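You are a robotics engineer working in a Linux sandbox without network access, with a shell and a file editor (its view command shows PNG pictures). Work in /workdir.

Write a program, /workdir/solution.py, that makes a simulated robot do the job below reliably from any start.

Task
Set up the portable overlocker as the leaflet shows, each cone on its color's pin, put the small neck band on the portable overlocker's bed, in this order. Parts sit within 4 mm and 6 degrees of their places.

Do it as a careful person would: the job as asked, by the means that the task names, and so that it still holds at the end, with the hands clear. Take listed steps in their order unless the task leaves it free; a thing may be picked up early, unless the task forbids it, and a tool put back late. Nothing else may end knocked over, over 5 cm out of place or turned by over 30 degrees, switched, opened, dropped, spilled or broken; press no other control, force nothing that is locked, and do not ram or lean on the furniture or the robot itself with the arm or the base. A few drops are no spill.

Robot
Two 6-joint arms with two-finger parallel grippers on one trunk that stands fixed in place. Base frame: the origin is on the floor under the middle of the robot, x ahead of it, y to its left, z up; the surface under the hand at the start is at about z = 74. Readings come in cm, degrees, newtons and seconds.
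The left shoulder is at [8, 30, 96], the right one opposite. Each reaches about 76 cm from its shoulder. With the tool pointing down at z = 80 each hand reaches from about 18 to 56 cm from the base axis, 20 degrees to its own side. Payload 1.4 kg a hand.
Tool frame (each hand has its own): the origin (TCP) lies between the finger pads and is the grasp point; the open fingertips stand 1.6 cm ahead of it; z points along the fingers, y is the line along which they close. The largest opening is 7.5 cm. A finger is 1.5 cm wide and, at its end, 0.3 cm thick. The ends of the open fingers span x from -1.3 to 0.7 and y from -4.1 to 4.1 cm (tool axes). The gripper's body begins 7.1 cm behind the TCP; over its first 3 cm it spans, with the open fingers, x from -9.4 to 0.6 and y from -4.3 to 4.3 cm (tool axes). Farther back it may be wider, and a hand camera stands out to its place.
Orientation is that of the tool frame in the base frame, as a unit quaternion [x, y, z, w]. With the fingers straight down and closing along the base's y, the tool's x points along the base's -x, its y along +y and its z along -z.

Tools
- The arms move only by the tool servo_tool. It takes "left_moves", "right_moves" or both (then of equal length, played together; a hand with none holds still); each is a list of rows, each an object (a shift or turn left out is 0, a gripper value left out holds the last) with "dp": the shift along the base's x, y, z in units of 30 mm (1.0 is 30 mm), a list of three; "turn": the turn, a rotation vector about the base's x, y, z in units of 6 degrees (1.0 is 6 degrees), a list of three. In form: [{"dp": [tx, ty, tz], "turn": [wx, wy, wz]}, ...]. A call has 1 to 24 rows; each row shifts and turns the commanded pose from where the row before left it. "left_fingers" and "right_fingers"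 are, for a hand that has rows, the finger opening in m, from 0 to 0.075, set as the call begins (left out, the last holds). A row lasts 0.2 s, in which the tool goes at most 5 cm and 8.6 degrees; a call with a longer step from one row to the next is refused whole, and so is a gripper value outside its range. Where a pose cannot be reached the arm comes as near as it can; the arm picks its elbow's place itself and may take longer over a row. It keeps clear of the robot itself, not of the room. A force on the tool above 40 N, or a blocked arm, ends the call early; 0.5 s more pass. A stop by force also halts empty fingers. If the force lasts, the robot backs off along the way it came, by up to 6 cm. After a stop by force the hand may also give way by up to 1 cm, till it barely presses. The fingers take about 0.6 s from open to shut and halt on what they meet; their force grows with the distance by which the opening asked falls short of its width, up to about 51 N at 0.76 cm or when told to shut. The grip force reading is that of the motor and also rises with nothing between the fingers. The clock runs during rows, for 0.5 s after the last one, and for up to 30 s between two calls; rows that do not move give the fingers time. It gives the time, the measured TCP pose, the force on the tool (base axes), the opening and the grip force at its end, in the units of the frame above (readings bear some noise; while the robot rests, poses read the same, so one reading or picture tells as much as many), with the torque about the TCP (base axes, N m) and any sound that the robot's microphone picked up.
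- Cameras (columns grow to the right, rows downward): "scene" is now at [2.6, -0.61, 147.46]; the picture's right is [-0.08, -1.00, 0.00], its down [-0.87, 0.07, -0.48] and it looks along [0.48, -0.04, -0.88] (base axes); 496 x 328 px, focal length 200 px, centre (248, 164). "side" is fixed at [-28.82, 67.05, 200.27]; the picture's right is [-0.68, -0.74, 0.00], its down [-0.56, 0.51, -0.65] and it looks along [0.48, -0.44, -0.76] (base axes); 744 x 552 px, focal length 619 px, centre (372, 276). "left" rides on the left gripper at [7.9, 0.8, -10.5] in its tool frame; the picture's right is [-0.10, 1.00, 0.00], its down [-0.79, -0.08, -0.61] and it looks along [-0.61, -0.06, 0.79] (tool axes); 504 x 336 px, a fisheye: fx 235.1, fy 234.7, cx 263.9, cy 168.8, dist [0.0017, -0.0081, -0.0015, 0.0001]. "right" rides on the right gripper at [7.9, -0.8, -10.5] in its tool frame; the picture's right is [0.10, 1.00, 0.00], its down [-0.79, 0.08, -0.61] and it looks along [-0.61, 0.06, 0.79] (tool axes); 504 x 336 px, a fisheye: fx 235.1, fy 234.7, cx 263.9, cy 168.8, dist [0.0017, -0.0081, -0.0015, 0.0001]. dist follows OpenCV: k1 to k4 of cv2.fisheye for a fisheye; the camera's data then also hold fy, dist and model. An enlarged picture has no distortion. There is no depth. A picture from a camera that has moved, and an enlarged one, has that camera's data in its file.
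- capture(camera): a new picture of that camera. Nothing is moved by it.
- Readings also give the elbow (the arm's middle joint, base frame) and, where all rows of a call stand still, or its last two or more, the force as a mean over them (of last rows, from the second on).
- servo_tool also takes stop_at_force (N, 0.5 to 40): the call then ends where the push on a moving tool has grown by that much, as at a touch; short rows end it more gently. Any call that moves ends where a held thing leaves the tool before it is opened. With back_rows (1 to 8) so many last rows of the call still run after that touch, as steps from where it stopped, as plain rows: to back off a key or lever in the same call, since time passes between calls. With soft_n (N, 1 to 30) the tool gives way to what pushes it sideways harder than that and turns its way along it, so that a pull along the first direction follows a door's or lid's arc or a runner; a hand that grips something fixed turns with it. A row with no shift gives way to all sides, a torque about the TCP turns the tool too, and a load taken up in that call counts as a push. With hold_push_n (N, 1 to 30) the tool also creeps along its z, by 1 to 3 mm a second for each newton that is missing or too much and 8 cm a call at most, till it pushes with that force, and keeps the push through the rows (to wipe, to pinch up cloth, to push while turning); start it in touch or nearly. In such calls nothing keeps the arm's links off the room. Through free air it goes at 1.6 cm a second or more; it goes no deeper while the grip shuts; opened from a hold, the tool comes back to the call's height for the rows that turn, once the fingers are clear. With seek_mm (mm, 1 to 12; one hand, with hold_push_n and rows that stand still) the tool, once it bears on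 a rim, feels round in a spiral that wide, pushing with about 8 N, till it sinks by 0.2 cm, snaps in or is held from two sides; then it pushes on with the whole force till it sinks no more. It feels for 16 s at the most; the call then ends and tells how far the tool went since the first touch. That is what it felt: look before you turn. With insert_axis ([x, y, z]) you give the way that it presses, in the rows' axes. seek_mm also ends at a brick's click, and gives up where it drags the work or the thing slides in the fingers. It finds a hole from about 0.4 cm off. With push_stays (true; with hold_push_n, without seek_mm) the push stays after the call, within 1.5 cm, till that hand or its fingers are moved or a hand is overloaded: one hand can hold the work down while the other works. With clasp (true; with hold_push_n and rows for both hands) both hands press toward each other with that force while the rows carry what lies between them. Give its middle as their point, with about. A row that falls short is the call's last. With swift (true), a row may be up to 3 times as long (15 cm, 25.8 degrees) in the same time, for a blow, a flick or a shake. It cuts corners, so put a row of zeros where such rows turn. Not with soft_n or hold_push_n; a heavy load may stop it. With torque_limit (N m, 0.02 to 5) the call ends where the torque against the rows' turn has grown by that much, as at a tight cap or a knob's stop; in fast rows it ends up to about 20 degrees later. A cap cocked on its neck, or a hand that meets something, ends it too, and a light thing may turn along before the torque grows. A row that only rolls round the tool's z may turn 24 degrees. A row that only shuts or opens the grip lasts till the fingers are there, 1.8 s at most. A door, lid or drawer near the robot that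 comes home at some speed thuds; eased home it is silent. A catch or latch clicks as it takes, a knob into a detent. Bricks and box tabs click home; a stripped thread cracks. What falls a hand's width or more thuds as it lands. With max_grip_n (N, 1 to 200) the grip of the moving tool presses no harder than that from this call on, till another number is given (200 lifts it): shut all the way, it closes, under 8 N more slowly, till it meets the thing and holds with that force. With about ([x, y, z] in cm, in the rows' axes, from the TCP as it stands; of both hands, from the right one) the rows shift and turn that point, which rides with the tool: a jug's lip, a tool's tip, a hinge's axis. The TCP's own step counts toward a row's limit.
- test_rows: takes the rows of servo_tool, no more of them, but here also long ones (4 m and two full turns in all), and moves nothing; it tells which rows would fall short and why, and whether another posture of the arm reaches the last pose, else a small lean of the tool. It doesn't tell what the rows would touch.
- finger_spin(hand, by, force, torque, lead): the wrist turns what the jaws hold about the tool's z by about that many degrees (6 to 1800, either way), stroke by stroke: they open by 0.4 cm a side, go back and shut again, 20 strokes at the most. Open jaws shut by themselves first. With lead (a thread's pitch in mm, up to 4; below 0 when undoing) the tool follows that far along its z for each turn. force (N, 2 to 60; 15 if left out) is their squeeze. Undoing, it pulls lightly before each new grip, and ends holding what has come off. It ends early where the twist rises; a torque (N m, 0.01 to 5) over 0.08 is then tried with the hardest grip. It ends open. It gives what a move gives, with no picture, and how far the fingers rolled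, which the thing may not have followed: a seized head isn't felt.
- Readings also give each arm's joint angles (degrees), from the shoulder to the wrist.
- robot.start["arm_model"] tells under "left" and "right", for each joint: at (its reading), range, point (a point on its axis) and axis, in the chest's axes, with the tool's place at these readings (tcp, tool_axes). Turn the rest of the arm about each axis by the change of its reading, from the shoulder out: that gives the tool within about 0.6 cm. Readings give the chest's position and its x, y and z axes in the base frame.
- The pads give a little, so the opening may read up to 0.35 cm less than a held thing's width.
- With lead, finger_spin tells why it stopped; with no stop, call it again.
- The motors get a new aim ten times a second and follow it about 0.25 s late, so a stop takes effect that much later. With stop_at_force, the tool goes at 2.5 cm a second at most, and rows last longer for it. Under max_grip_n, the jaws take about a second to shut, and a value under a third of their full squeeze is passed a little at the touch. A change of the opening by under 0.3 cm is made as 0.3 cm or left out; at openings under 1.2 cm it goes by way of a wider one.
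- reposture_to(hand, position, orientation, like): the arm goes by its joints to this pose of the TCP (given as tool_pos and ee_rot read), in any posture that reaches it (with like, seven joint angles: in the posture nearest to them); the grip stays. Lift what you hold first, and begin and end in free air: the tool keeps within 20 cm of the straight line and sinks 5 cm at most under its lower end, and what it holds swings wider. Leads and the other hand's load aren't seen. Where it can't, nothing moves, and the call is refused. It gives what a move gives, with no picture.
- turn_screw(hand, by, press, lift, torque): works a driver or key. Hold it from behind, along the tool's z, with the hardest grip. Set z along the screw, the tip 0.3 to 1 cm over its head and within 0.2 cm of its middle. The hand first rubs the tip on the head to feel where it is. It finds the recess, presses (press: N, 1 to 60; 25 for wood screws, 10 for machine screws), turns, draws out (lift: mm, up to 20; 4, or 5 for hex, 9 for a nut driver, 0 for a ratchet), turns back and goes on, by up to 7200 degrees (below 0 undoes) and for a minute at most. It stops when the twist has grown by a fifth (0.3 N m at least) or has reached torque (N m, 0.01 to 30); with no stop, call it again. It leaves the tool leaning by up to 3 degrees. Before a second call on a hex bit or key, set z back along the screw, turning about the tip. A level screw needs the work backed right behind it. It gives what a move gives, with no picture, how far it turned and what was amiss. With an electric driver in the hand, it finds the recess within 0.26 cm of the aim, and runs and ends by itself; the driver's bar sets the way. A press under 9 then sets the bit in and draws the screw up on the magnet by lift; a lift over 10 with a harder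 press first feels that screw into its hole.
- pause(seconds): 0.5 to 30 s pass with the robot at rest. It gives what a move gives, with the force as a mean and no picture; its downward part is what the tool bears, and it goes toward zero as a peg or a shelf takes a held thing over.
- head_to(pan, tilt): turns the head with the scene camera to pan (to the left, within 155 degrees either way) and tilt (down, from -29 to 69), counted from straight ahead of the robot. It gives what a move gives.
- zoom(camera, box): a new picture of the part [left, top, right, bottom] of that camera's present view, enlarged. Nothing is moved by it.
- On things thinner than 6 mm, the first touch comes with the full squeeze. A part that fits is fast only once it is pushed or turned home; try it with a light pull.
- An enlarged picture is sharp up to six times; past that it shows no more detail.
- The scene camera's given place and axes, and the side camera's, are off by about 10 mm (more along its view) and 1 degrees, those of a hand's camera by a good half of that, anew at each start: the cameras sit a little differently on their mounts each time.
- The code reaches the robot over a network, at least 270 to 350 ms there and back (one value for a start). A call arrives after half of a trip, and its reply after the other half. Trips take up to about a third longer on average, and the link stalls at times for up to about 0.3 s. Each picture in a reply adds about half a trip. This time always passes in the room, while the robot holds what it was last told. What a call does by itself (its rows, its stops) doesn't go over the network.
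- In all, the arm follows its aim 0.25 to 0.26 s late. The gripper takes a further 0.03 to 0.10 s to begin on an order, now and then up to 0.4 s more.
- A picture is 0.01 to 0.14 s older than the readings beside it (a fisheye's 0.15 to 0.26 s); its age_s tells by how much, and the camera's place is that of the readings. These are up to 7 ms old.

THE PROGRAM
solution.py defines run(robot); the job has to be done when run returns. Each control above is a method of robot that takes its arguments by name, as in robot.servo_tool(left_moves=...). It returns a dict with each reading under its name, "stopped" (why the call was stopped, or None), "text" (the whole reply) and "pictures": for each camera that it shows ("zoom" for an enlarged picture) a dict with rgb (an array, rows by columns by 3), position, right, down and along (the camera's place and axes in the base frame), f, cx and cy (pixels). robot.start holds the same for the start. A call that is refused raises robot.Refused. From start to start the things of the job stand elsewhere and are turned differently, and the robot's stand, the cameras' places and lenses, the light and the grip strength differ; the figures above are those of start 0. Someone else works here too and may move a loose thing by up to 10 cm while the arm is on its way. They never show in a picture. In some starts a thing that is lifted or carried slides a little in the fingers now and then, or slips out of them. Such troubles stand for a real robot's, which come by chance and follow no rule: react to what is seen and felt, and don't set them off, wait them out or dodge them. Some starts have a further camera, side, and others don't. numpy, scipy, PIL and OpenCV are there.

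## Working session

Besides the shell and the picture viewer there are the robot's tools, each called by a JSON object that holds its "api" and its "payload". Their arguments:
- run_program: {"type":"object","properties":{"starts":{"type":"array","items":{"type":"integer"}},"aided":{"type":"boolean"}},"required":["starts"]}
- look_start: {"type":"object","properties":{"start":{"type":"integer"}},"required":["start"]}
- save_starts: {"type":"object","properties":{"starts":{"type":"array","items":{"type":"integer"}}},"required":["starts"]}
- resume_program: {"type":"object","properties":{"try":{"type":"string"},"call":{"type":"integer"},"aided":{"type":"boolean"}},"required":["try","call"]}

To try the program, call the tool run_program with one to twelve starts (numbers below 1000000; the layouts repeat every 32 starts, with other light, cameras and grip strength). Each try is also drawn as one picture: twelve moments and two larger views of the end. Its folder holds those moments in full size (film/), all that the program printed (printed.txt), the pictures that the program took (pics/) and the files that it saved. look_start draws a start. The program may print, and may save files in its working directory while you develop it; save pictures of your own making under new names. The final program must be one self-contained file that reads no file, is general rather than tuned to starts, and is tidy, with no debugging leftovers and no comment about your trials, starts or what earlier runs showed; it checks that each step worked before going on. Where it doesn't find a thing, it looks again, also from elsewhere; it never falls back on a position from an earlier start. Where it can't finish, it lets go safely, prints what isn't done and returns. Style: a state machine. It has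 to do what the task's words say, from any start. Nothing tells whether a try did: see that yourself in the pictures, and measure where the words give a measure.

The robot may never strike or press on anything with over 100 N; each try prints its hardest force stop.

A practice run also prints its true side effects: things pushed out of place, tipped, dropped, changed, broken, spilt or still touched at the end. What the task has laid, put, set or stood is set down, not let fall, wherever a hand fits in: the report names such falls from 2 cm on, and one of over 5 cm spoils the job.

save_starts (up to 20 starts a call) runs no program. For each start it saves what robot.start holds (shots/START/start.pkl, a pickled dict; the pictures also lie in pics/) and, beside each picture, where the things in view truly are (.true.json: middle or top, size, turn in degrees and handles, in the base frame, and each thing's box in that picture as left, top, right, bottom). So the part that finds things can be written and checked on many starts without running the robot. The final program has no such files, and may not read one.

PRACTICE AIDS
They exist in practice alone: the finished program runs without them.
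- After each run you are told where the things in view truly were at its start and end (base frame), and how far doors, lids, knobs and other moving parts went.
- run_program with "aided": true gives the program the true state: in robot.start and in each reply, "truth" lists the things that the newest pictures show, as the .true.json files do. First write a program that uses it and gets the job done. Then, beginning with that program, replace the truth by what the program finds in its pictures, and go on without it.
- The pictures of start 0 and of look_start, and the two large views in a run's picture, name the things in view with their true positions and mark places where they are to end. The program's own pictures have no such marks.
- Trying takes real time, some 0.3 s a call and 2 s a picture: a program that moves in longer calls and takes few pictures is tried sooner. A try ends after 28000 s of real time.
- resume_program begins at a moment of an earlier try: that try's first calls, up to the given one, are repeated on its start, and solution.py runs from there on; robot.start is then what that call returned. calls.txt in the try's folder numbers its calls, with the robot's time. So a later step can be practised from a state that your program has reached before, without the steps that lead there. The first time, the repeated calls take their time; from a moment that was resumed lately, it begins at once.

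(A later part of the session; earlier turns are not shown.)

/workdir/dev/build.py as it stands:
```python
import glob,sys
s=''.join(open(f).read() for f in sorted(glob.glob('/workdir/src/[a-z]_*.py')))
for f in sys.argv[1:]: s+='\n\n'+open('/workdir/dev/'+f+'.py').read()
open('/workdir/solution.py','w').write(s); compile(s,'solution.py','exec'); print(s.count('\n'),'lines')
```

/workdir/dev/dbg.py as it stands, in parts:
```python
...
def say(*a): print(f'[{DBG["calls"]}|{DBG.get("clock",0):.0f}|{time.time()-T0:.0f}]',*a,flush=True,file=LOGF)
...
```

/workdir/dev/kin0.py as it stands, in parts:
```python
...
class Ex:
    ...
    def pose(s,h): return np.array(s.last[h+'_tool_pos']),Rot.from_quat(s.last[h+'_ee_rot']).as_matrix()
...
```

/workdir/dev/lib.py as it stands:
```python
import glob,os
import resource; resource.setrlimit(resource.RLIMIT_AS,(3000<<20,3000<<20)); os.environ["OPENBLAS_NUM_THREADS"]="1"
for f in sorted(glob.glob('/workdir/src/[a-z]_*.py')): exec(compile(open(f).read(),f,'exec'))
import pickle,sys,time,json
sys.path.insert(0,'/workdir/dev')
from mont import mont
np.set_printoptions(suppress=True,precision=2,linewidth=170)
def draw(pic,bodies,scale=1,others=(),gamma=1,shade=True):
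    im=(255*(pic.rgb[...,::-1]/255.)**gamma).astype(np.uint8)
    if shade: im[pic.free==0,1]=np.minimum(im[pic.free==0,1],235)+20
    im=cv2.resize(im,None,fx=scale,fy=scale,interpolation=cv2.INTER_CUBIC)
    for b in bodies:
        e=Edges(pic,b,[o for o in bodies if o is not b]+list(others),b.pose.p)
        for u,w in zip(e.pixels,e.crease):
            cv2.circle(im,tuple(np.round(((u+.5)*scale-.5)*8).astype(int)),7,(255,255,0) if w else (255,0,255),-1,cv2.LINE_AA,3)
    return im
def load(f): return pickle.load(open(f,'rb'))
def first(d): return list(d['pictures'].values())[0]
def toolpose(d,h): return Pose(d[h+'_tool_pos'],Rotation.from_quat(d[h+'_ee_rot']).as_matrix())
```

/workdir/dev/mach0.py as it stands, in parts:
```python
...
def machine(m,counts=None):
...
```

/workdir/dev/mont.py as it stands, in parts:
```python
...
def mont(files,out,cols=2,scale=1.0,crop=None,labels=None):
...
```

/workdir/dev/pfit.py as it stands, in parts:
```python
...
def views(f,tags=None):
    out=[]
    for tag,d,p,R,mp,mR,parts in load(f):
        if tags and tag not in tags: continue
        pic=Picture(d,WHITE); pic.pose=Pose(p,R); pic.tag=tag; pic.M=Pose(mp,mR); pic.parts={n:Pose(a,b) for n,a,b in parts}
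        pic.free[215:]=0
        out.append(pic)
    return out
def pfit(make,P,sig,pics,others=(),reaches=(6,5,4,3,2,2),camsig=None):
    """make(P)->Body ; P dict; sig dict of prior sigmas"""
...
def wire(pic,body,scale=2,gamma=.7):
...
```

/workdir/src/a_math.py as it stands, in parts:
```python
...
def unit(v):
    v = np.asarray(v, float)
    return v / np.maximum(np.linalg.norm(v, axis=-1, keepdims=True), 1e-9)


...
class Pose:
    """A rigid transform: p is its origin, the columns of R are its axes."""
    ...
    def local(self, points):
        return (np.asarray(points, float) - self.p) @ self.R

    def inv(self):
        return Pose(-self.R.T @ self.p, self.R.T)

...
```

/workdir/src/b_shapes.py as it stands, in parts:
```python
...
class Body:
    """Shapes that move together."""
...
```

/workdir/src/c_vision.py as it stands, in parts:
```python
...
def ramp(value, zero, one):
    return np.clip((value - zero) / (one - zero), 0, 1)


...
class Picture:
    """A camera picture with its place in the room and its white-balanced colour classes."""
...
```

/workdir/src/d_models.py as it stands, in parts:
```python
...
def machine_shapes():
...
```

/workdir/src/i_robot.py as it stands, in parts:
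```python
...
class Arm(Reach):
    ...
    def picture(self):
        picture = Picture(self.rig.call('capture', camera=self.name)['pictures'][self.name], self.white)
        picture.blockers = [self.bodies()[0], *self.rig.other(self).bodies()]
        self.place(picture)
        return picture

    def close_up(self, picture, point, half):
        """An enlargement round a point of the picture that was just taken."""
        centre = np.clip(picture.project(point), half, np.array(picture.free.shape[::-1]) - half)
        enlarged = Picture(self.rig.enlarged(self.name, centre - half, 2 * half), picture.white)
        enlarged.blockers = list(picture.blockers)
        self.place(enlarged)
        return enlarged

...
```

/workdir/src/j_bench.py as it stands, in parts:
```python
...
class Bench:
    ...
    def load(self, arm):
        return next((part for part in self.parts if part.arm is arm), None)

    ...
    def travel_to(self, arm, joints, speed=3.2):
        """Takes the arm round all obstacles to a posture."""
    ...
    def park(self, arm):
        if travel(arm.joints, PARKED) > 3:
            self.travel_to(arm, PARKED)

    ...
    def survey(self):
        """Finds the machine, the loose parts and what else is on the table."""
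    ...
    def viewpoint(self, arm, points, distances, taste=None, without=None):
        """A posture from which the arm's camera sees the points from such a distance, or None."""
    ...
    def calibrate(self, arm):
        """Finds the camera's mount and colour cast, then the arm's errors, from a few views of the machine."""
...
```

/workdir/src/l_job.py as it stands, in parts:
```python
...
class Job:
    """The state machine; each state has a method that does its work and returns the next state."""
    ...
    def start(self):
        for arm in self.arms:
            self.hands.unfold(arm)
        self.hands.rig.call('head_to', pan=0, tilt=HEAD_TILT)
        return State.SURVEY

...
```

```bash
cd /workdir && head -110 runs/015_start0/log.txt | cut -c1-210; ls runs/015_start0/*.jpg | head -40
```

```text
[0|0|0] == START bed extension
[16|19|17] survey M [41.53 12.67 74.  ] 0.1 lost [] heaps 3
[16|19|17] == CALIBRATE bed extension
[19|34|22] mount right q0.94 [ 0.23 -0.46 -0.84 -0.03  0.24  0.16] [211.34 202.46 189.  ]
[19|34|22] learn right q0.84 n332 [-1.16 -0.33  0.44  1.29 -3.79  3.8 ]
[21|39|24] mount right q0.99 [ 0.23 -0.47 -0.85 -0.03  0.27  0.16] [227.36 217.97 203.  ]
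[21|39|24] learn right q0.84 n459 [-0.15 -0.08 -0.15 -0.2  -0.11  0.3 ]
[23|42|26] mount right q0.97 [ 0.23 -0.45 -0.82 -0.01  0.21  0.21] [222.45 213.17 199.  ]
[23|42|26] learn right q0.75 n373 [-0.26  0.14 -0.07 -0.07  0.33  0.16]
[25|46|28] learn right q0.83 n450 [-0.12  0.05 -0.02 -0.01 -0.14  0.21]
[29|56|33] mount left q0.94 [ 0.95 -0.38 -0.97  0.22  0.34  0.01] [223.56 227.98 217.  ]
[29|56|33] learn left q0.88 n425 [-1.19 -1.53  0.61 -0.47 -3.1   1.22]
[31|61|35] mount left q1.00 [ 0.96 -0.39 -0.99  0.16  0.34 -0.01] [225.7  229.67 218.  ]
[31|61|35] learn left q0.82 n475 [-0.35 -0.07 -0.07 -0.32 -0.4   0.04]
[33|66|38] mount left q0.97 [ 0.98 -0.38 -0.99  0.19  0.28  0.03] [212.19 215.97 205.  ]
[33|66|38] learn left q0.88 n418 [-0.25 -0.15 -0.06 -0.16  0.03 -0.29]
[35|70|40] learn left q0.87 n430 [-0.05  0.01 -0.01  0.06 -0.08 -0.09]
[36|74|42] == PLAN bed extension 2.4 right w5.5 [ 50.18 -27.41  74.51] 0.2(t20 h4) 2.2(t20 h90) final  
[36|74|42] == APPROACH bed extension
[39|80|45] learn right q0.50 n52 [-0.25 -0.56 -0.03 -0.45 -0.28  0.02]
[39|80|45] refit bed extension q0.86 at [  8.17 -40.37   0.61] t0.5 y5.0 d0.48/0.6 err [-0.11 -0.46 -0.14] true tilt 0 yaw -86.0
[39|80|45] == GRASP bed extension
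[41|82|46] learn right q0.38 n29 [0. 0. 0. 0. 0. 0.]
[41|82|46] refit bed extension q0.79 at [  8.22 -40.4    0.76] t0.4 y4.5 d0.16/0.9 err [-0.11 -0.51  0.01] true tilt 0 yaw -86.0
[43|87|48] grip 5.45 of 5.5
[45|88|49] learn right q0.50 n41 [-0.06 -0.04 -0.08 -0.03  0.04  0.03]
[45|88|49] refit bed extension q0.84 at [  8.2  -40.4    3.59] t0.2 y4.6 d0.25/0.2 err [-0.01 -0.51  0.04] true tilt 0 yaw -85.0
[45|88|49] == CARRY bed extension
[49|102|58] refit bed extension q0.99 at [-13.26 -16.71   5.82] t0.4 y90.8 d0.14/0.1 err [-0.15 -0.03 -0.03] true tilt 1 yaw 1.0
[49|102|58] == SEAT bed extension
[52|105|61] refit bed extension q0.90 at [-13.1  -16.87   4.32] t0.1 y90.1 d0.09/0.2 err [-0.1   0.14 -0.03] true tilt 1 yaw 0.0
[54|106|62] refit bed extension q0.87 at [-13.1  -16.92   4.3 ] t0.2 y90.0 d0.04/0.1 err [-0.1   0.09 -0.05] true tilt 1 yaw 0.0
[55|109|63] STOPPED stopped in row 4 (right hand): the force on the tool changed by as much as was asked; the commanded pose now l
[55|109|63] lower F5 h 1.28 [0.04 0.07] [-0.1 -0.7  0.3]
[57|112|65] == CHECK bed extension
[58|112|66] refit bed extension q0.99 at [-13.14 -16.75   1.92] t0.4 y90.3 d0.26/0.6 err [-0.06  0.33 -0.23] true tilt 0 yaw 0.0
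[66|118|72] survey M [41.53 12.67 74.  ] 0.1 lost [] heaps 3
[66|118|74] == PLAN trim catcher 2.6 right w0.25 [ 50.95 -35.67  74.37] 0.6(t50 h5) 1.4(t50 h0) final  
[66|118|74] == APPROACH trim catcher
[70|133|79] learn right q0.40 n31 [0. 0. 0. 0. 0. 0.]
[70|133|79] refit trim catcher q0.50 at [  9.58 -48.67   0.47] t0.3 y5.4 d0.42/0.8 err [ 0.69 -0.56 -0.33] true tilt 0 yaw 4.0
[70|133|79] == GRASP trim catcher
[73|136|81] learn right q0.43 n17 [0. 0. 0. 0. 0. 0.]
[73|136|81] refit trim catcher q0.61 at [  9.53 -48.61   0.73] t0.6 y3.8 d0.28/1.7 err [ 0.61 -0.49 -0.07] true tilt 0 yaw 4.0
[77|143|84] grip 0.23 of 0.25
[79|144|86] refit trim catcher q0.60 at [  9.28 -48.54   3.68] t0.3 y2.5 d0.29/1.3 err [ 0.37 -0.64  0.08] true tilt 1 yaw 4.0
[79|144|86] == CARRY trim catcher
[81|147|88] refit trim catcher q0.81 at [  9.51 -29.51   4.65] t0.2 y0.5 d0.08/0.3 err [ 0.4  -0.32  0.05] true tilt 1 yaw 2.0
[81|147|88] == SEAT trim catcher
[85|151|91] refit trim catcher q0.78 at [  9.7  -29.6    2.94] t0.1 y-0.4 d0.08/0.2 err [ 0.3  -0.3   0.04] true tilt 1 yaw 1.0
[87|153|92] refit trim catcher q0.79 at [  9.61 -29.63   2.89] t0.1 y-0.3 d0.04/0.2 err [ 0.3  -0.33  0.09] true tilt 1 yaw 1.0
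[88|155|93] STOPPED stopped in row 5 (right hand): the force on the tool changed by as much as was asked; the commanded pose now l
[88|155|93] lower F5 h 1.40 [0.4  0.09] [ 1.5  1.1 -1.6]
[90|156|95] refit trim catcher q0.91 at [  9.65 -29.5    2.64] t0.2 y0.3 d0.05/0.2 err [ 0.34 -0.4   0.14] true tilt 1 yaw 1.0
[91|158|96] STOPPED stopped in row 4 (right hand): the force on the tool changed by as much as was asked; the commanded pose now l
[91|158|96] lower F5 h 1.35 [0.44 0.07] [ 0.1  0.5 -0.8]
[93|159|97] refit trim catcher q0.84 at [  9.76 -29.58   2.67] t0.3 y0.0 d0.07/0.4 err [ 0.27 -0.38  0.17] true tilt 1 yaw 1.0
[95|161|99] refit trim catcher q0.76 at [  9.68 -29.72   2.9 ] t0.4 y0.2 d0.02/0.2 err [ 0.29 -0.51  0.1 ] true tilt 1 yaw 1.0
[96|163|100] STOPPED stopped in row 5 (right hand): the force on the tool changed by as much as was asked; the commanded pose now l
[96|163|100] lower F5 h 1.39 [0.24 0.19] [ 2.6  0.7 -2.3]
[98|164|102] refit trim catcher q0.84 at [  9.45 -29.66   2.62] t0.3 y0.6 d0.06/0.2 err [ 0.25 -0.37  0.12] true tilt 1 yaw 1.0
[100|166|103] refit trim catcher q0.76 at [  9.68 -29.35   2.87] t0.4 y0.6 d0.04/0.5 err [ 0.2  -0.25  0.17] true tilt 1 yaw 1.0
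[101|168|105] STOPPED stopped in row 5 (right hand): the force on the tool changed by as much as was asked; the commanded pose now l
[101|168|105] lower F5 h 1.36 [ 0.33 -0.03] [ 0.1 -0.2  1. ]
[103|169|106] refit trim catcher q0.79 at [  9.79 -29.4    2.83] t0.6 y0.1 d0.01/0.3 err [ 0.17 -0.31  0.13] true tilt 1 yaw 1.0
[107|173|109] refit trim catcher q0.75 at [  9.38 -29.77   2.9 ] t0.4 y0.1 d0.05/0.1 err [ 0.29 -0.56  0.2 ] true tilt 1 yaw 1.0
[111|176|112] refit trim catcher q0.79 at [  9.44 -29.67   2.89] t0.2 y0.2 d0.02/0.1 err [ 0.23 -0.57  0.09] true tilt 1 yaw 1.0
[112|179|113] STOPPED stopped in row 4 (right hand): the force on the tool changed by as much as was asked; the commanded pose now l
[112|179|113] lower F5 h 1.40 [0.29 0.28] [ 1.1 -0.4 -0.8]
[114|180|115] refit trim catcher q0.78 at [  9.45 -29.55   2.75] t0.4 y0.2 d0.05/0.1 err [ 0.24 -0.36  0.15] true tilt 1 yaw 1.0
[117|182|117] refit trim catcher q0.73 at [  9.8  -29.59   2.88] t0.8 y0.2 d0.10/0.5 err [ 0.33 -0.48  0.08] true tilt 1 yaw 1.0
[118|185|118] STOPPED stopped in row 4 (right hand): the force on the tool changed by as much as was asked; the commanded pose now l
[118|185|118] lower F5 h 1.31 [0.16 0.06] [ 1.7  1.3 -1.5]
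[120|186|120] refit trim catcher q0.78 at [  9.82 -29.52   2.93] t0.3 y-0.2 d0.11/0.4 err [ 0.22 -0.43  0.13] true tilt 1 yaw 0.0
[124|189|123] refit trim catcher q0.81 at [  9.41 -29.54   2.83] t0.5 y0.2 d0.04/0.4 err [ 0.32 -0.53  0.12] true tilt 1 yaw 1.0
[128|193|126] refit trim catcher q0.80 at [  9.45 -29.41   2.9 ] t0.5 y0.2 d0.02/0.4 err [ 0.23 -0.41  0.1 ] true tilt 0 yaw 1.0
[129|195|127] STOPPED stopped in row 4 (right hand): the force on the tool changed by as much as was asked; the commanded pose now l
[129|195|127] lower F5 h 1.40 [ 0.29 -0.05] [-1.8  0.  -1.5]
[130|196|128] !! SETBACK the trim catcher does not go in
[130|196|128] == RECOVER trim catcher
[139|204|139] survey M [41.53 12.67 74.  ] 0.1 lost [] heaps 3
[139|204|139] == PLAN trim catcher 2.0 right w0.25 [ 32.8  -28.93 130.23] None 2.0(t50 h1) final  
[139|204|139] == CARRY trim catcher
[141|214|145] refit trim catcher q0.69 at [  9.3  -29.61   4.21] t0.3 y0.5 d0.02/0.2 err [ 0.21 -0.3   0.11] true tilt 1 yaw 1.0
[141|214|145] == SEAT trim catcher
[145|218|147] refit trim catcher q0.77 at [  9.67 -29.53   2.86] t0.3 y-0.2 d0.06/0.5 err [ 0.18 -0.33  0.06] true tilt 1 yaw 0.0
[146|220|149] STOPPED stopped in row 4 (right hand): the force on the tool changed by as much as was asked; the commanded pose now l
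[146|220|149] lower F5 h 1.33 [0.33 0.12] [1.  0.9 1.1]
[148|221|150] refit trim catcher q0.84 at [  9.8  -29.58   2.83] t0.7 y-0.4 d0.02/0.3 err [ 0.18 -0.49  0.13] true tilt 1 yaw 0.0
[152|224|152] refit trim catcher q0.80 at [  9.59 -29.44   2.92] t0.4 y0.3 d0.02/0.4 err [ 0.21 -0.34  0.12] true tilt 1 yaw 1.0
[155|227|155] refit trim catcher q0.88 at [  9.61 -29.61   2.91] t0.1 y0.2 d0.02/0.1 err [ 0.31 -0.51  0.11] true tilt 0 yaw 1.0
[156|229|156] STOPPED stopped in row 4 (right hand): the force on the tool changed by as much as was asked; the commanded pose now l
[156|229|156] lower F5 h 1.44 [0.37 0.01] [ 1.   0.9 -1.4]
[158|230|157] refit trim catcher q0.84 at [  9.77 -29.64   2.67] t0.6 y0.2 d0.05/0.2 err [ 0.25 -0.55  0.17] true tilt 1 yaw 1.0
[162|234|160] refit trim catcher q0.88 at [  9.56 -29.71   2.87] t0.1 y0.1 d0.03/0.1 err [ 0.26 -0.51  0.17] true tilt 1 yaw 1.0
[164|236|161] refit trim catcher q0.83 at [  9.65 -29.72   2.91] t0.3 y0.0 d0.02/0.3 err [ 0.26 -0.51  0.11] true tilt 1 yaw 1.0
[165|238|163] STOPPED stopped in row 5 (right hand): the force on the tool changed by as much as was asked; the commanded pose now l
[165|238|163] lower F5 h 1.42 [0.38 0.09] [-2.4 -0.6  0.1]
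[167|239|164] refit trim catcher q0.85 at [  9.69 -29.75   2.61] t0.4 y0.2 d0.01/0.3 err [ 0.27 -0.45  0.21] true tilt 1 yaw 1.0
[171|243|167] refit trim catcher q0.84 at [  9.55 -29.41   2.84] t0.6 y0.3 d0.04/0.5 err [ 0.28 -0.4   0.14] true tilt 1 yaw 1.0
[173|244|169] refit trim catcher q0.84 at [  9.63 -29.3    2.99] t0.2 y-0.0 d0.07/0.5 err [ 0.23 -0.3   0.19] true tilt 1 yaw 1.0
[174|246|170] STOPPED stopped in row 4 (right hand): the force on the tool changed by as much as was asked; the commanded pose now l
[174|246|170] lower F5 h 1.51 [0.46 0.07] [-0.1 -1.1 -1.3]
[176|247|172] refit trim catcher q0.78 at [  9.9  -29.38   2.52] t0.7 y-0.3 d0.03/0.5 err [ 0.27 -0.29  0.22] true tilt 1 yaw 0.0
[180|251|175] refit trim catcher q0.83 at [  9.33 -29.73   2.86] t0.7 y0.1 d0.05/0.5 err [ 0.24 -0.41  0.06] true tilt 1 yaw 1.0
[183|254|177] refit trim catcher q0.83 at [  9.46 -29.72   2.9 ] t0.3 y0.1 d0.05/0.3 err [ 0.27 -0.52  0.  ] true tilt 0 yaw 1.0
[184|256|179] STOPPED stopped in row 5 (right hand): the force on the tool changed by as much as was asked; the commanded pose now l
[184|256|179] lower F5 h 1.40 [0.35 0.01] [ 0.   0.3 -2. ]
[186|257|180] refit trim catcher q0.85 at [  9.55 -29.64   2.73] t0.7 y-0.2 d0.07/0.6 err [ 0.23 -0.45  0.13] true tilt 1 yaw 0.0
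[190|261|183] refit trim catcher q0.85 at [  9.82 -29.51   2.93] t0.3 y-0.0 d0.02/0.1 err [ 0.23 -0.42  0.13] true tilt 1 yaw 1.0
runs/015_start0/o0016_survey.jpg
runs/015_start0/o0019_cal.jpg
runs/015_start0/o0021_cal.jpg
runs/015_start0/o0023_cal.jpg
runs/015_start0/o0025_cal.jpg
runs/015_start0/o0029_cal.jpg
runs/015_start0/o0031_cal.jpg
runs/015_start0/o0033_cal.jpg
runs/015_start0/o0035_cal.jpg
runs/015_start0/o0039_extension0.jpg
runs/015_start0/o0041_extension0.jpg
runs/015_start0/o0045_extension0.jpg
runs/015_start0/o0049_extension0.jpg
runs/015_start0/o0052_extension0.jpg
runs/015_start0/o0054_extension0.jpg
runs/015_start0/o0058_extension0.jpg
runs/015_start0/o0066_survey.jpg
runs/015_start0/o0070_catcher0.jpg
runs/015_start0/o0073_catcher0.jpg
runs/015_start0/o0079_catcher0.jpg
runs/015_start0/o0081_catcher0.jpg
runs/015_start0/o0085_catcher0.jpg
runs/015_start0/o0087_catcher0.jpg
runs/015_start0/o0090_catcher0.jpg
runs/015_start0/o0093_catcher0.jpg
runs/015_start0/o0095_catcher0.jpg
runs/015_start0/o0098_catcher0.jpg
runs/015_start0/o0100_catcher0.jpg
runs/015_start0/o0103_catcher0.jpg
runs/015_start0/o0107_catcher0.jpg
runs/015_start0/o0111_catcher0.jpg
runs/015_start0/o0114_catcher0.jpg
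runs/015_start0/o0117_catcher0.jpg
runs/015_start0/o0120_catcher0.jpg
runs/015_start0/o0124_catcher0.jpg
runs/015_start0/o0128_catcher0.jpg
runs/015_start0/o0139_survey.jpg
runs/015_start0/o0141_catcher0.jpg
runs/015_start0/o0145_catcher0.jpg
runs/015_start0/o0148_catcher0.jpg
```

```bash
cd /workdir && cat dev/mont.py && python - <<'E'
import cv2,numpy as np
ims=[cv2.imread(f'runs/015_start0/{n}.jpg') for n in ('o0081_catcher0','o0087_catcher0')]
cv2.imwrite('tmp/a.jpg',np.vstack(ims),[1,88])
E
ls runs/015_start0/pics | head -5; ls runs/015_start0/pics | wc -l
```

```text
import sys,cv2,numpy as np
def mont(files,out,cols=2,scale=1.0,crop=None,labels=None):
    ims=[]
    for i,f in enumerate(files):
        im=cv2.imread(f) if isinstance(f,str) else f
        if im is None: im=np.zeros((100,100,3),np.uint8)
        if crop: im=im[crop[1]:crop[3],crop[0]:crop[2]]
        im=cv2.resize(im,None,fx=scale,fy=scale,interpolation=cv2.INTER_CUBIC if scale>1 else cv2.INTER_AREA)
        lab=labels[i] if labels else (f[-32:] if isinstance(f,str) else str(i))
        cv2.putText(im,lab,(3,12),cv2.FONT_HERSHEY_SIMPLEX,0.4,(0,255,255),1)
        ims.append(im)
    h=max(i.shape[0] for i in ims);w=max(i.shape[1] for i in ims)
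    rows=(len(ims)+cols-1)//cols
    M=np.zeros((rows*h,cols*w,3),np.uint8)
    for k,i in enumerate(ims):
        M[k//cols*h:k//cols*h+i.shape[0],k%cols*w:k%cols*w+i.shape[1]]=i
    cv2.imwrite(out,M)
if __name__=='__main__':
    mont(sys.argv[4:],sys.argv[1],int(sys.argv[2]),float(sys.argv[3]))
000_left.json
000_left.png
000_right.json
000_right.png
000_scene.json
470
```

View /workdir/tmp/a.jpg

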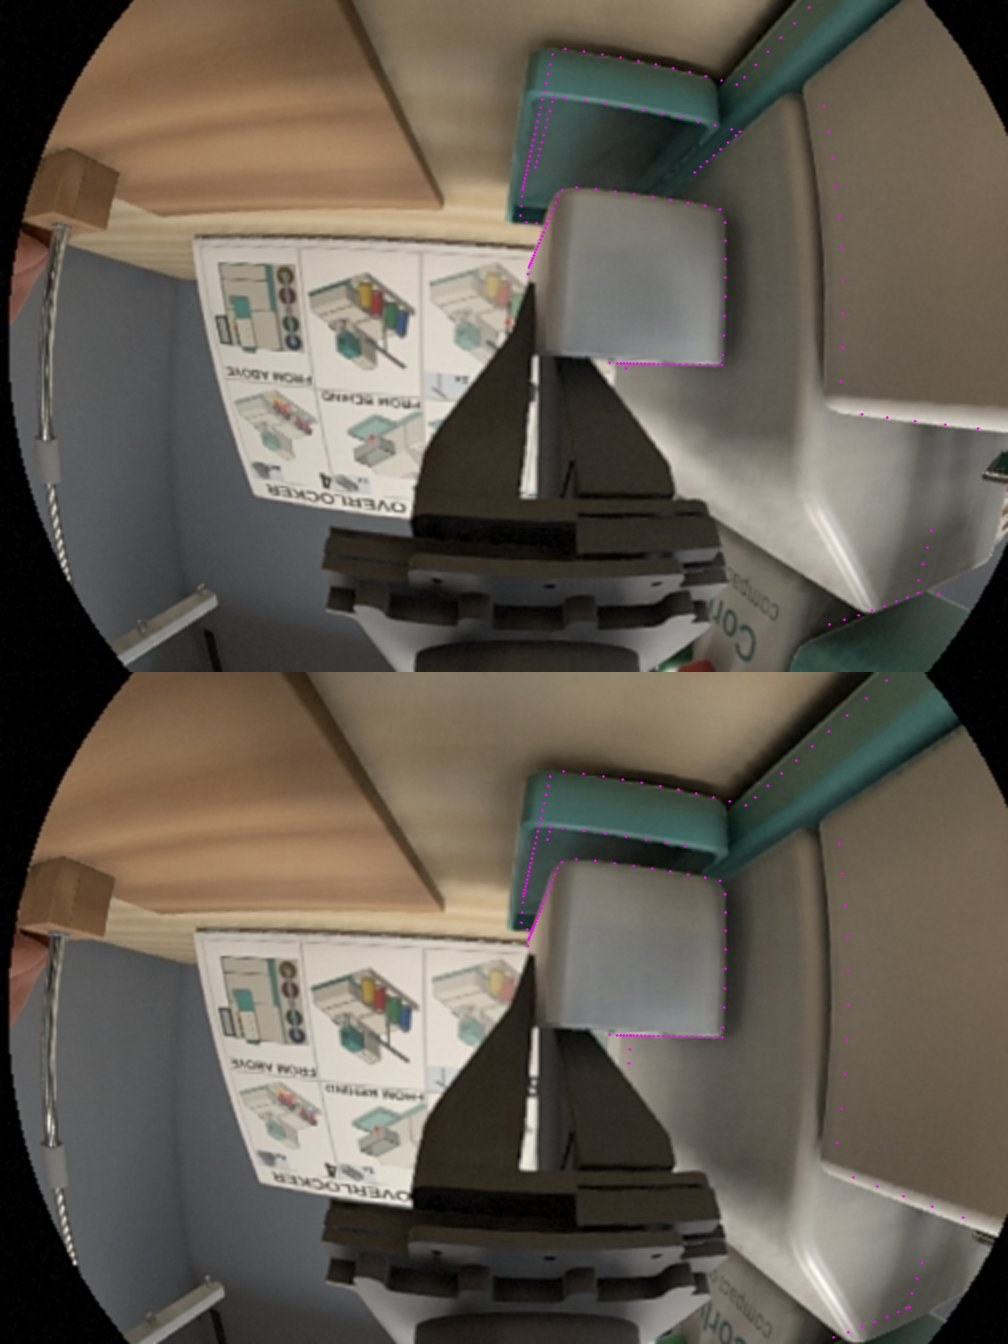

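```bash
cd /workdir && python - <<'E'
import cv2,numpy as np
ims=[cv2.imread(f'runs/015_start0/{n}.jpg') for n in ('o0039_extension0','o0070_catcher0')]
cv2.imwrite('tmp/a.jpg',np.vstack(ims),[1,88])
E
cat dev/pfit.py; ls runs/015_start0/pics | sed -n 30,50p; cat runs/015_start0/pics/039_right.json 2>/dev/null | head -30; ls tmp
```

```text
exec(open('/workdir/dev/lib.py').read())
def views(f,tags=None):
    out=[]
    for tag,d,p,R,mp,mR,parts in load(f):
        if tags and tag not in tags: continue
        pic=Picture(d,WHITE); pic.pose=Pose(p,R); pic.tag=tag; pic.M=Pose(mp,mR); pic.parts={n:Pose(a,b) for n,a,b in parts}
        pic.free[215:]=0
        out.append(pic)
    return out
def pfit(make,P,sig,pics,others=(),reaches=(6,5,4,3,2,2),camsig=None):
    """make(P)->Body ; P dict; sig dict of prior sigmas"""
    names=list(sig); x0=np.array([P[n] for n in names],float); x=x0.copy(); S=np.array([sig[n] for n in names],float)
    poses0=[p.pose for p in pics]; cam=np.zeros((len(pics),6))
    def B(x): return make({**P,**dict(zip(names,x))})
    for reach in reaches:
        b=B(x); J=[];r=[];w=[]
        for i,pic in enumerate(pics):
            e=Edges(pic,b,others,pic.pose.p)
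            if not len(e): continue
            off,cl=e.measure(reach); cols=[]
            n0=len(b.outline(pic.pose.p)[0])
            for k in range(len(x)):
                for h in(1e-3,-1e-3):
                    y=x.copy(); y[k]+=h; rows=B(y).outline(pic.pose.p)[0]
                    if len(rows)==n0: break
                cols.append(np.clip(((pic.project(rows[e.index,:3])-e.pixels)*e.normals).sum(1)/h,-300,300))
            C=np.zeros((len(e),6*len(pics))); C[:,6*i:6*i+6]=-e.motion_across
            J.append(np.c_[np.array(cols).T,C]); r.append(off); w.append(cl*e.weights)
        J=np.vstack(J); r=np.concatenate(r); w=np.concatenate(w)
        cs=np.tile(camsig if camsig is not None else [1e-3]*6,len(pics)); pr=1/np.r_[S,cs]**2; step=np.zeros(J.shape[1])
        for tol in np.linspace(.6,.3,4)*reach:
            t=w/(1+((r-J@step)/tol)**2)**2; H=(J.T*t)@J+np.diag(pr)
            step=np.linalg.solve(H,(J.T*t)@r-pr*np.r_[x-x0,cam.ravel()])
        x+=step[:len(x)]; cam+=step[len(x):].reshape(-1,6)
        for pic,p0,c in zip(pics,poses0,cam): pic.pose=p0.moved(c)
    sd=np.sqrt(np.diag(np.linalg.inv(H)))
    print(' '.join(f'{n}={v:.2f}±{s:.2f}' for n,v,s in zip(names,x,sd)),'| agree',(w*(abs(r-J@step)<1)).sum()/len(w))
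    if camsig is not None: print(cam)
    return {**P,**dict(zip(names,x))}
def crops(pics,bodies,centre,half=70,scale=4,cols=3,out='/workdir/tmp/m.png',raw=False):
    ims=[]
    for p in pics:
        u=p.project(np.array([centre]))[0]
        if not p.shows(u[None])[0]: continue
        for bs in ([[]] if raw else [])+[bodies]:
            im=cv2.copyMakeBorder(draw(p,bs,scale,gamma=.7,shade=False),*[half*scale]*4,0); x,y=(u*scale).astype(int)
            ims.append(im[y:y+2*half*scale,x:x+2*half*scale].copy())
    mont(ims,out,cols)
def oldviews(pred):
    out=[]
    for v in load('/workdir/tmp/V.pkl'):
        for d,pp,pR,free in v[3][:4]:
            if not pred(v,pp): continue
            p=Picture(d,WHITE); p.pose=upright((42.7,13.7,74)).inv()@Pose(pp,pR); p.tag=f'{v[0]}{v[1]}'
            if free is not None: p.free=free
            out.append(p)
    return out
def wire(pic,body,scale=2,gamma=.7):
    im=draw(pic,[],scale,gamma=gamma,shade=False)
    for s in body.solids:
        sh=s
        if isinstance(s,Hull): 
            c=s.pieces[0]; h=ConvexHull(c); E=set()
            for i,sm in enumerate(h.simplices):
                for k,n in enumerate(h.neighbors[i]):
                    if abs(h.equations[i,:3]@h.equations[n,:3])<.999: E.add(tuple(sorted(np.delete(sm,k))))
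            pts=np.vstack([c[a]+np.outer(np.linspace(0,1,20),c[b]-c[a]) for a,b in E]); col=(0,255,255)
        else:
            w=s.weight; s.weight=1; r=s.outline(body.pose.local(pic.pose.p)); s.weight=w; pts=r[r[:,9]>0,:3]+.04*r[r[:,9]>0,6:9]; col=(255,0,255) if w else (0,255,255)
        pts=body.pose(pts); pts=pts[~body.hides(pts,pic.pose.p)] if len(pts) else pts
        for u in (pic.project(pts) if len(pts) else []): cv2.circle(im,tuple(np.round(((u+.5)*scale-.5)*8).astype(int)),8,col,-1,cv2.LINE_AA,3)
    return im
031_right.png
036_left.json
036_left.png
039_left.json
039_left.png
042_left.json
042_left.png
044_left.json
044_left.png
050_right.json
050_right.png
052_right.json
052_right.png
057_right.json
057_right.png
063_right.json
063_right.png
066_right.json
066_right.png
068_right.json
068_right.png
A.pkl
M.pkl
V.pkl
a.jpg
eq13.jpg
eq17.jpg
eq22.jpg
eq28.jpg
f1.txt
f2.txt
m.jpg
m.png
m1.png
m2.png
m3.png
m4.png
mount.pkl
t.py
t1.py
t2.py
t3.py
```

View /workdir/tmp/a.jpg

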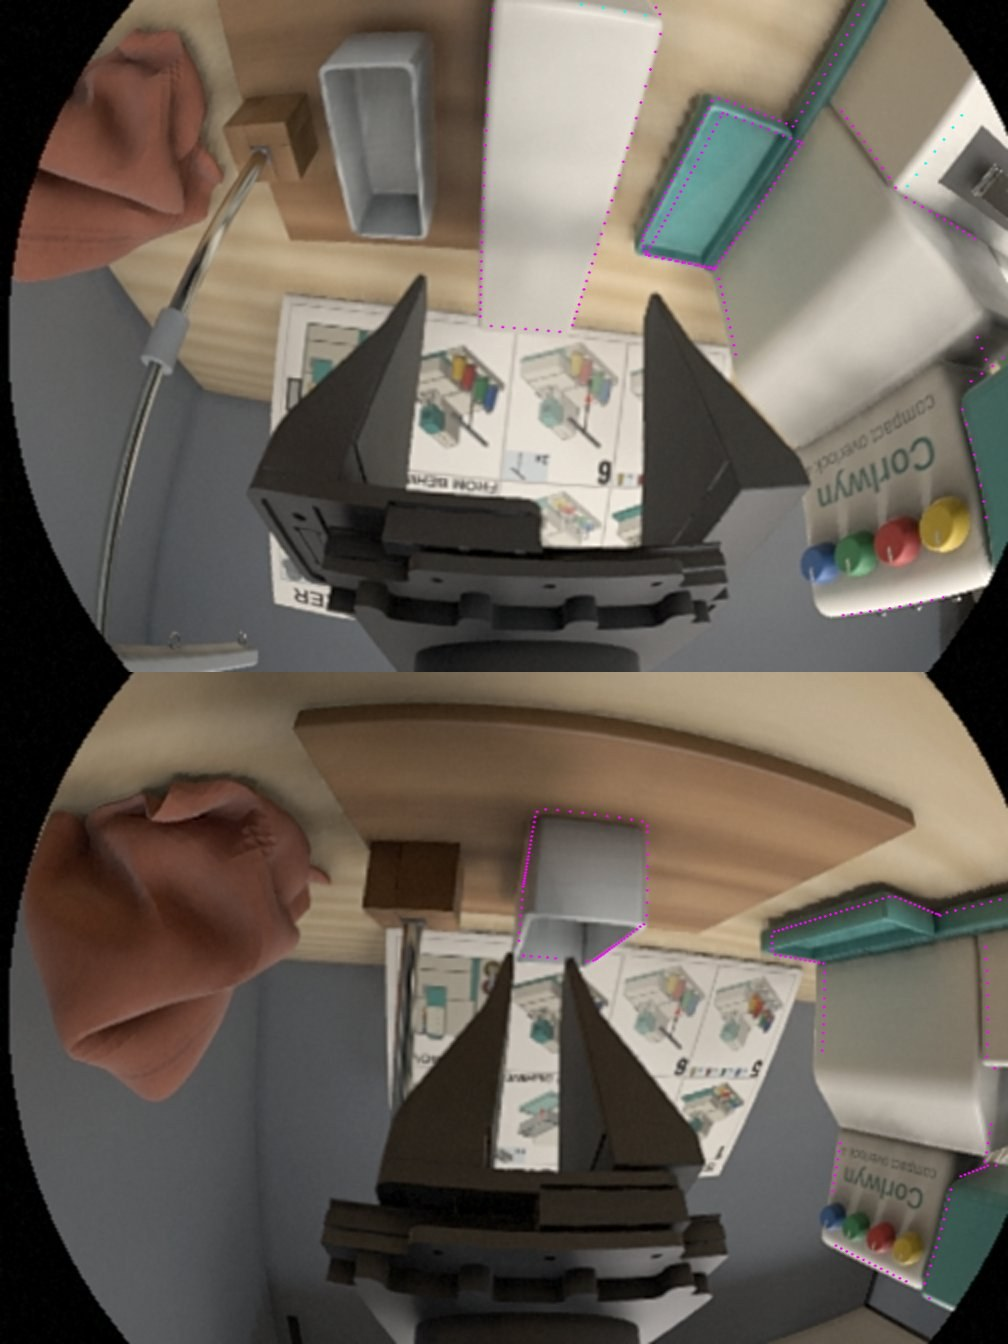

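```bash
cd /workdir && cat > dev/x8.py <<'E'
def run(robot):
    job=Job(robot); h=job.hands; job.start(); job.survey(); L=[]
    arm=job.arms[1]; h.calibrate(arm)
    M=h.machine.pose; bear=[]
    def keep(tag,pic):
        L.append((tag,first_pic(),pic.pose.p,pic.pose.R,M.p,M.R,[]))
    def first_pic(): return list(DBG['last']['pictures'].values())[0]
    bare=Body([s for s in machine_shapes() if not (isinstance(s,Mouth) or isinstance(s,Box) and s.low[1]<-30)],M)
    for k in range(10):
        point=M((9.6,-29.5,2)); marks=M([(5,-29.5,2.4),(14,-29.5,2.4),(9.6,-32.5,2.4)])
        def taste(j,e):
            v=unit(e-point); return 6*sum(ramp(v@b,0.85,0.99) for b in bear)+0*v[:,0]
        j=h.viewpoint(arm,marks,(18,36),taste)
        if j is None: continue
        h.travel_to(arm,j); pic=arm.picture(); bear.append(unit(pic.pose.p-point))
        keep('full',pic); say(k,M.local(pic.pose.p),pic.white)
        z=arm.close_up(pic,point,75); keep('zoom',z)
    pickle.dump(L,open('views.pkl','wb'))
    h.park(arm)
E
python dev/build.py dbg x8
```

```text
2284 lines
```

{"api": "run_program", "payload": {"starts": [0,22], "aided": true}}

```text
start 0: the program ran to its end; ended at 92 s after 48 calls; force stops 0; side effects: none; picture: runs/016_start0/film.png
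truly, at the start (base frame, cm): cone holder middle [27.5, 32.8, 76.5], turned 90.0 degrees; thread cone middle [51.5, 24.0, 80.4], turned 90.0 degrees; cone holder middle [27.5, 24.2, 76.5], turned 90.0 degrees; thread cone middle [42.5, 33.0, 80.4], turned 90.0 degrees; cone holder middle [25.2, 41.8, 75.7], turned 60.0 degrees; thread cone middle [56.0, 32.2, 80.4], turned -167.0 degrees; cone holder middle [34.5, 24.2, 76.5], turned 90.0 degrees; thread cone middle [42.5, 24.0, 80.4], turned 90.0 degrees; thread tree middle [52.1, -41.1, 89.0], turned 4.0 degrees; bed extension middle [51.0, -26.2, 78.4], turned -86.0 degrees; trim catcher middle [51.6, -34.4, 76.8], turned 4.0 degrees; small neck band middle [31.5, -29.3, 74.2], its own corners [[28.0, -37.2, 74.1], [34.6, -37.3, 74.1], [34.9, -37.2, 74.2], [28.3, -37.2, 74.3]], 55% lying open; portable overlocker's bed top [31.7, -3.3, 83.5], turned 0.0 degrees; cone board middle [40.0, 28.5, 75.1], turned -90.0 degrees; fittings board middle [51.5, -33.4, 76.0], turned -86.0 degrees; grey cardigan middle [54.5, 50.9, 76.8], its own corners (two of the hem, then the upper outer ends) [[55.3, 58.3, 74.3], [61.5, 43.0, 74.3], [54.4, 45.4, 74.5], [48.8, 51.1, 74.2]], the middle of its top edge [60.3, 53.6, 74.2], 16% lying open
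truly, at the end (base frame, cm): cone holder middle [27.5, 32.8, 76.5], turned 90.0 degrees; thread cone middle [51.5, 24.0, 80.4], turned 90.0 degrees; cone holder middle [27.5, 24.2, 76.5], turned 90.0 degrees; thread cone middle [42.5, 33.0, 80.4], turned 90.0 degrees; cone holder middle [25.2, 41.8, 75.7], turned 60.0 degrees; thread cone middle [56.0, 32.2, 80.4], turned -167.0 degrees; cone holder middle [34.5, 24.2, 76.5], turned 90.0 degrees; thread cone middle [42.5, 24.0, 80.4], turned 90.0 degrees; thread tree middle [52.1, -41.1, 89.0], turned 4.0 degrees; bed extension middle [51.0, -26.2, 78.4], turned -86.0 degrees; trim catcher middle [51.6, -34.4, 76.8], turned 4.0 degrees; small neck band middle [31.5, -29.3, 74.2], its own corners [[28.0, -37.2, 74.1], [34.6, -37.3, 74.1], [34.9, -37.2, 74.2], [28.3, -37.2, 74.3]], 55% lying open; portable overlocker's bed top [31.7, -3.3, 83.5], turned 0.0 degrees

start 22: the program ran to its end; ended at 118 s after 60 calls; force stops 0; side effects: none; picture: runs/016_start22/film.png
truly, at the start (base frame, cm): cone holder middle [22.5, 57.8, 76.5], turned 90.0 degrees; thread cone middle [46.5, 49.0, 80.4], turned 90.0 degrees; cone holder middle [22.5, 49.2, 76.5], turned 90.0 degrees; thread cone middle [37.9, 60.7, 80.4], turned -158.0 degrees; cone holder middle [25.3, 66.8, 75.7], turned 100.0 degrees; thread cone middle [49.2, 57.5, 80.4], turned -125.0 degrees; cone holder middle [29.5, 49.2, 76.5], turned 90.0 degrees; thread cone middle [37.5, 49.0, 80.4], turned 90.0 degrees; thread tree middle [45.4, -16.9, 89.0], turned -1.0 degrees; bed extension middle [45.8, -1.9, 78.4], turned -91.0 degrees; trim catcher middle [45.6, -10.1, 76.8], turned -1.0 degrees; small neck band middle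 [26.5, -4.3, 74.2], its own corners [[23.0, -12.2, 74.1], [29.6, -12.3, 74.1], [29.9, -12.2, 74.2], [23.3, -12.2, 74.3]], 55% lying open; portable overlocker's bed top [26.7, 21.7, 83.5], turned 0.0 degrees; orange shorts middle [47.5, -29.5, 78.2], its own corners (two of the hem, then the upper outer ends) [[42.7, -26.7, 74.1], [46.1, -35.1, 74.1], [51.3, -31.9, 74.4], [51.2, -27.0, 74.1]], the middle of its top edge [54.9, -27.5, 74.2], 19% lying open; cone board middle [35.0, 53.5, 75.1], turned -90.0 degrees; fittings board middle [45.6, -9.1, 76.0], turned -91.0 degrees
truly, at the end (base frame, cm): cone holder middle [22.5, 57.8, 76.5], turned 90.0 degrees; thread cone middle [46.5, 49.0, 80.4], turned 90.0 degrees; cone holder middle [22.5, 49.2, 76.5], turned 90.0 degrees; thread cone middle [37.9, 60.7, 80.4], turned -158.0 degrees; cone holder middle [25.3, 66.8, 75.7], turned 100.0 degrees; thread cone middle [49.2, 57.5, 80.4], turned -125.0 degrees; cone holder middle [29.5, 49.2, 76.5], turned 90.0 degrees; thread cone middle [37.5, 49.0, 80.4], turned 90.0 degrees; thread tree middle [45.4, -16.9, 89.0], turned -1.0 degrees; bed extension middle [45.8, -1.9, 78.4], turned -91.0 degrees; trim catcher middle [45.6, -10.1, 76.8], turned -1.0 degrees; small neck band middle [26.5, -4.3, 74.2], its own corners [[23.0, -12.2, 74.1], [29.6, -12.3, 74.1], [29.9, -12.2, 74.2], [23.3, -12.2, 74.3]], 55% lying open; portable overlocker's bed top [26.7, 21.7, 83.5], turned 0.0 degrees
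```

```bash
cd /workdir && tail -12 runs/016_start0/log.txt; cat > tmp/t2.py <<'E'
exec(open('/workdir/dev/pfit.py').read())
WHITE=None
def vs(f):
    out=[]
    for tag,d,p,R,mp,mR,parts in load(f):
        pic=Picture(d,out[-1].white if tag=='zoom' else None); pic.pose=Pose(mp,mR).inv()@Pose(p,R); pic.tag=tag
        if tag=='full': pic.free[215:]=0
        out.append(pic)
    return out
if __name__=='__main__':
  V=vs('/workdir/runs/016_start0/views.pkl')
  M=Body(machine_shapes())
  mont([wire(p,M,1) for p in V if p.tag=='zoom'][:9],'/workdir/tmp/m.jpg',3)
E
python tmp/t2.py
```

```text
[21|39|23] mount right q0.99 [ 0.23 -0.47 -0.84 -0.03  0.28  0.15] [226.18 216.91 202.  ]
[21|39|23] learn right q0.85 n461 [-0.09 -0.21 -0.17 -0.1  -0.09  0.15]
[23|43|25] mount right q0.96 [ 0.24 -0.45 -0.83 -0.    0.2   0.2 ] [222.49 213.2  199.  ]
[23|43|25] learn right q0.75 n373 [-0.22  0.07 -0.09 -0.05  0.35  0.11]
[25|47|27] learn right q0.82 n451 [-0.1   0.05 -0.02 -0.03 -0.13  0.11]
[27|52|29] 0 [-15.66 -32.57  27.18] [218.18 209.15 195.  ]
[30|56|32] 1 [ -0.35 -47.97  26.2 ] [218.18 209.15 195.  ]
[33|60|34] 2 [ -6.87 -40.97   9.58] [218.18 209.15 195.  ]
[36|65|36] 3 [ 13.43 -45.12  23.97] [218.18 209.15 195.  ]
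[40|75|40] 5 [-21.52 -25.39  15.24] [218.18 209.15 195.  ]
[43|82|43] 8 [  0.73 -52.95  18.33] [218.18 209.15 195.  ]
[46|85|45] 9 [ 14.5  -44.85  14.15] [218.18 209.15 195.  ]
```

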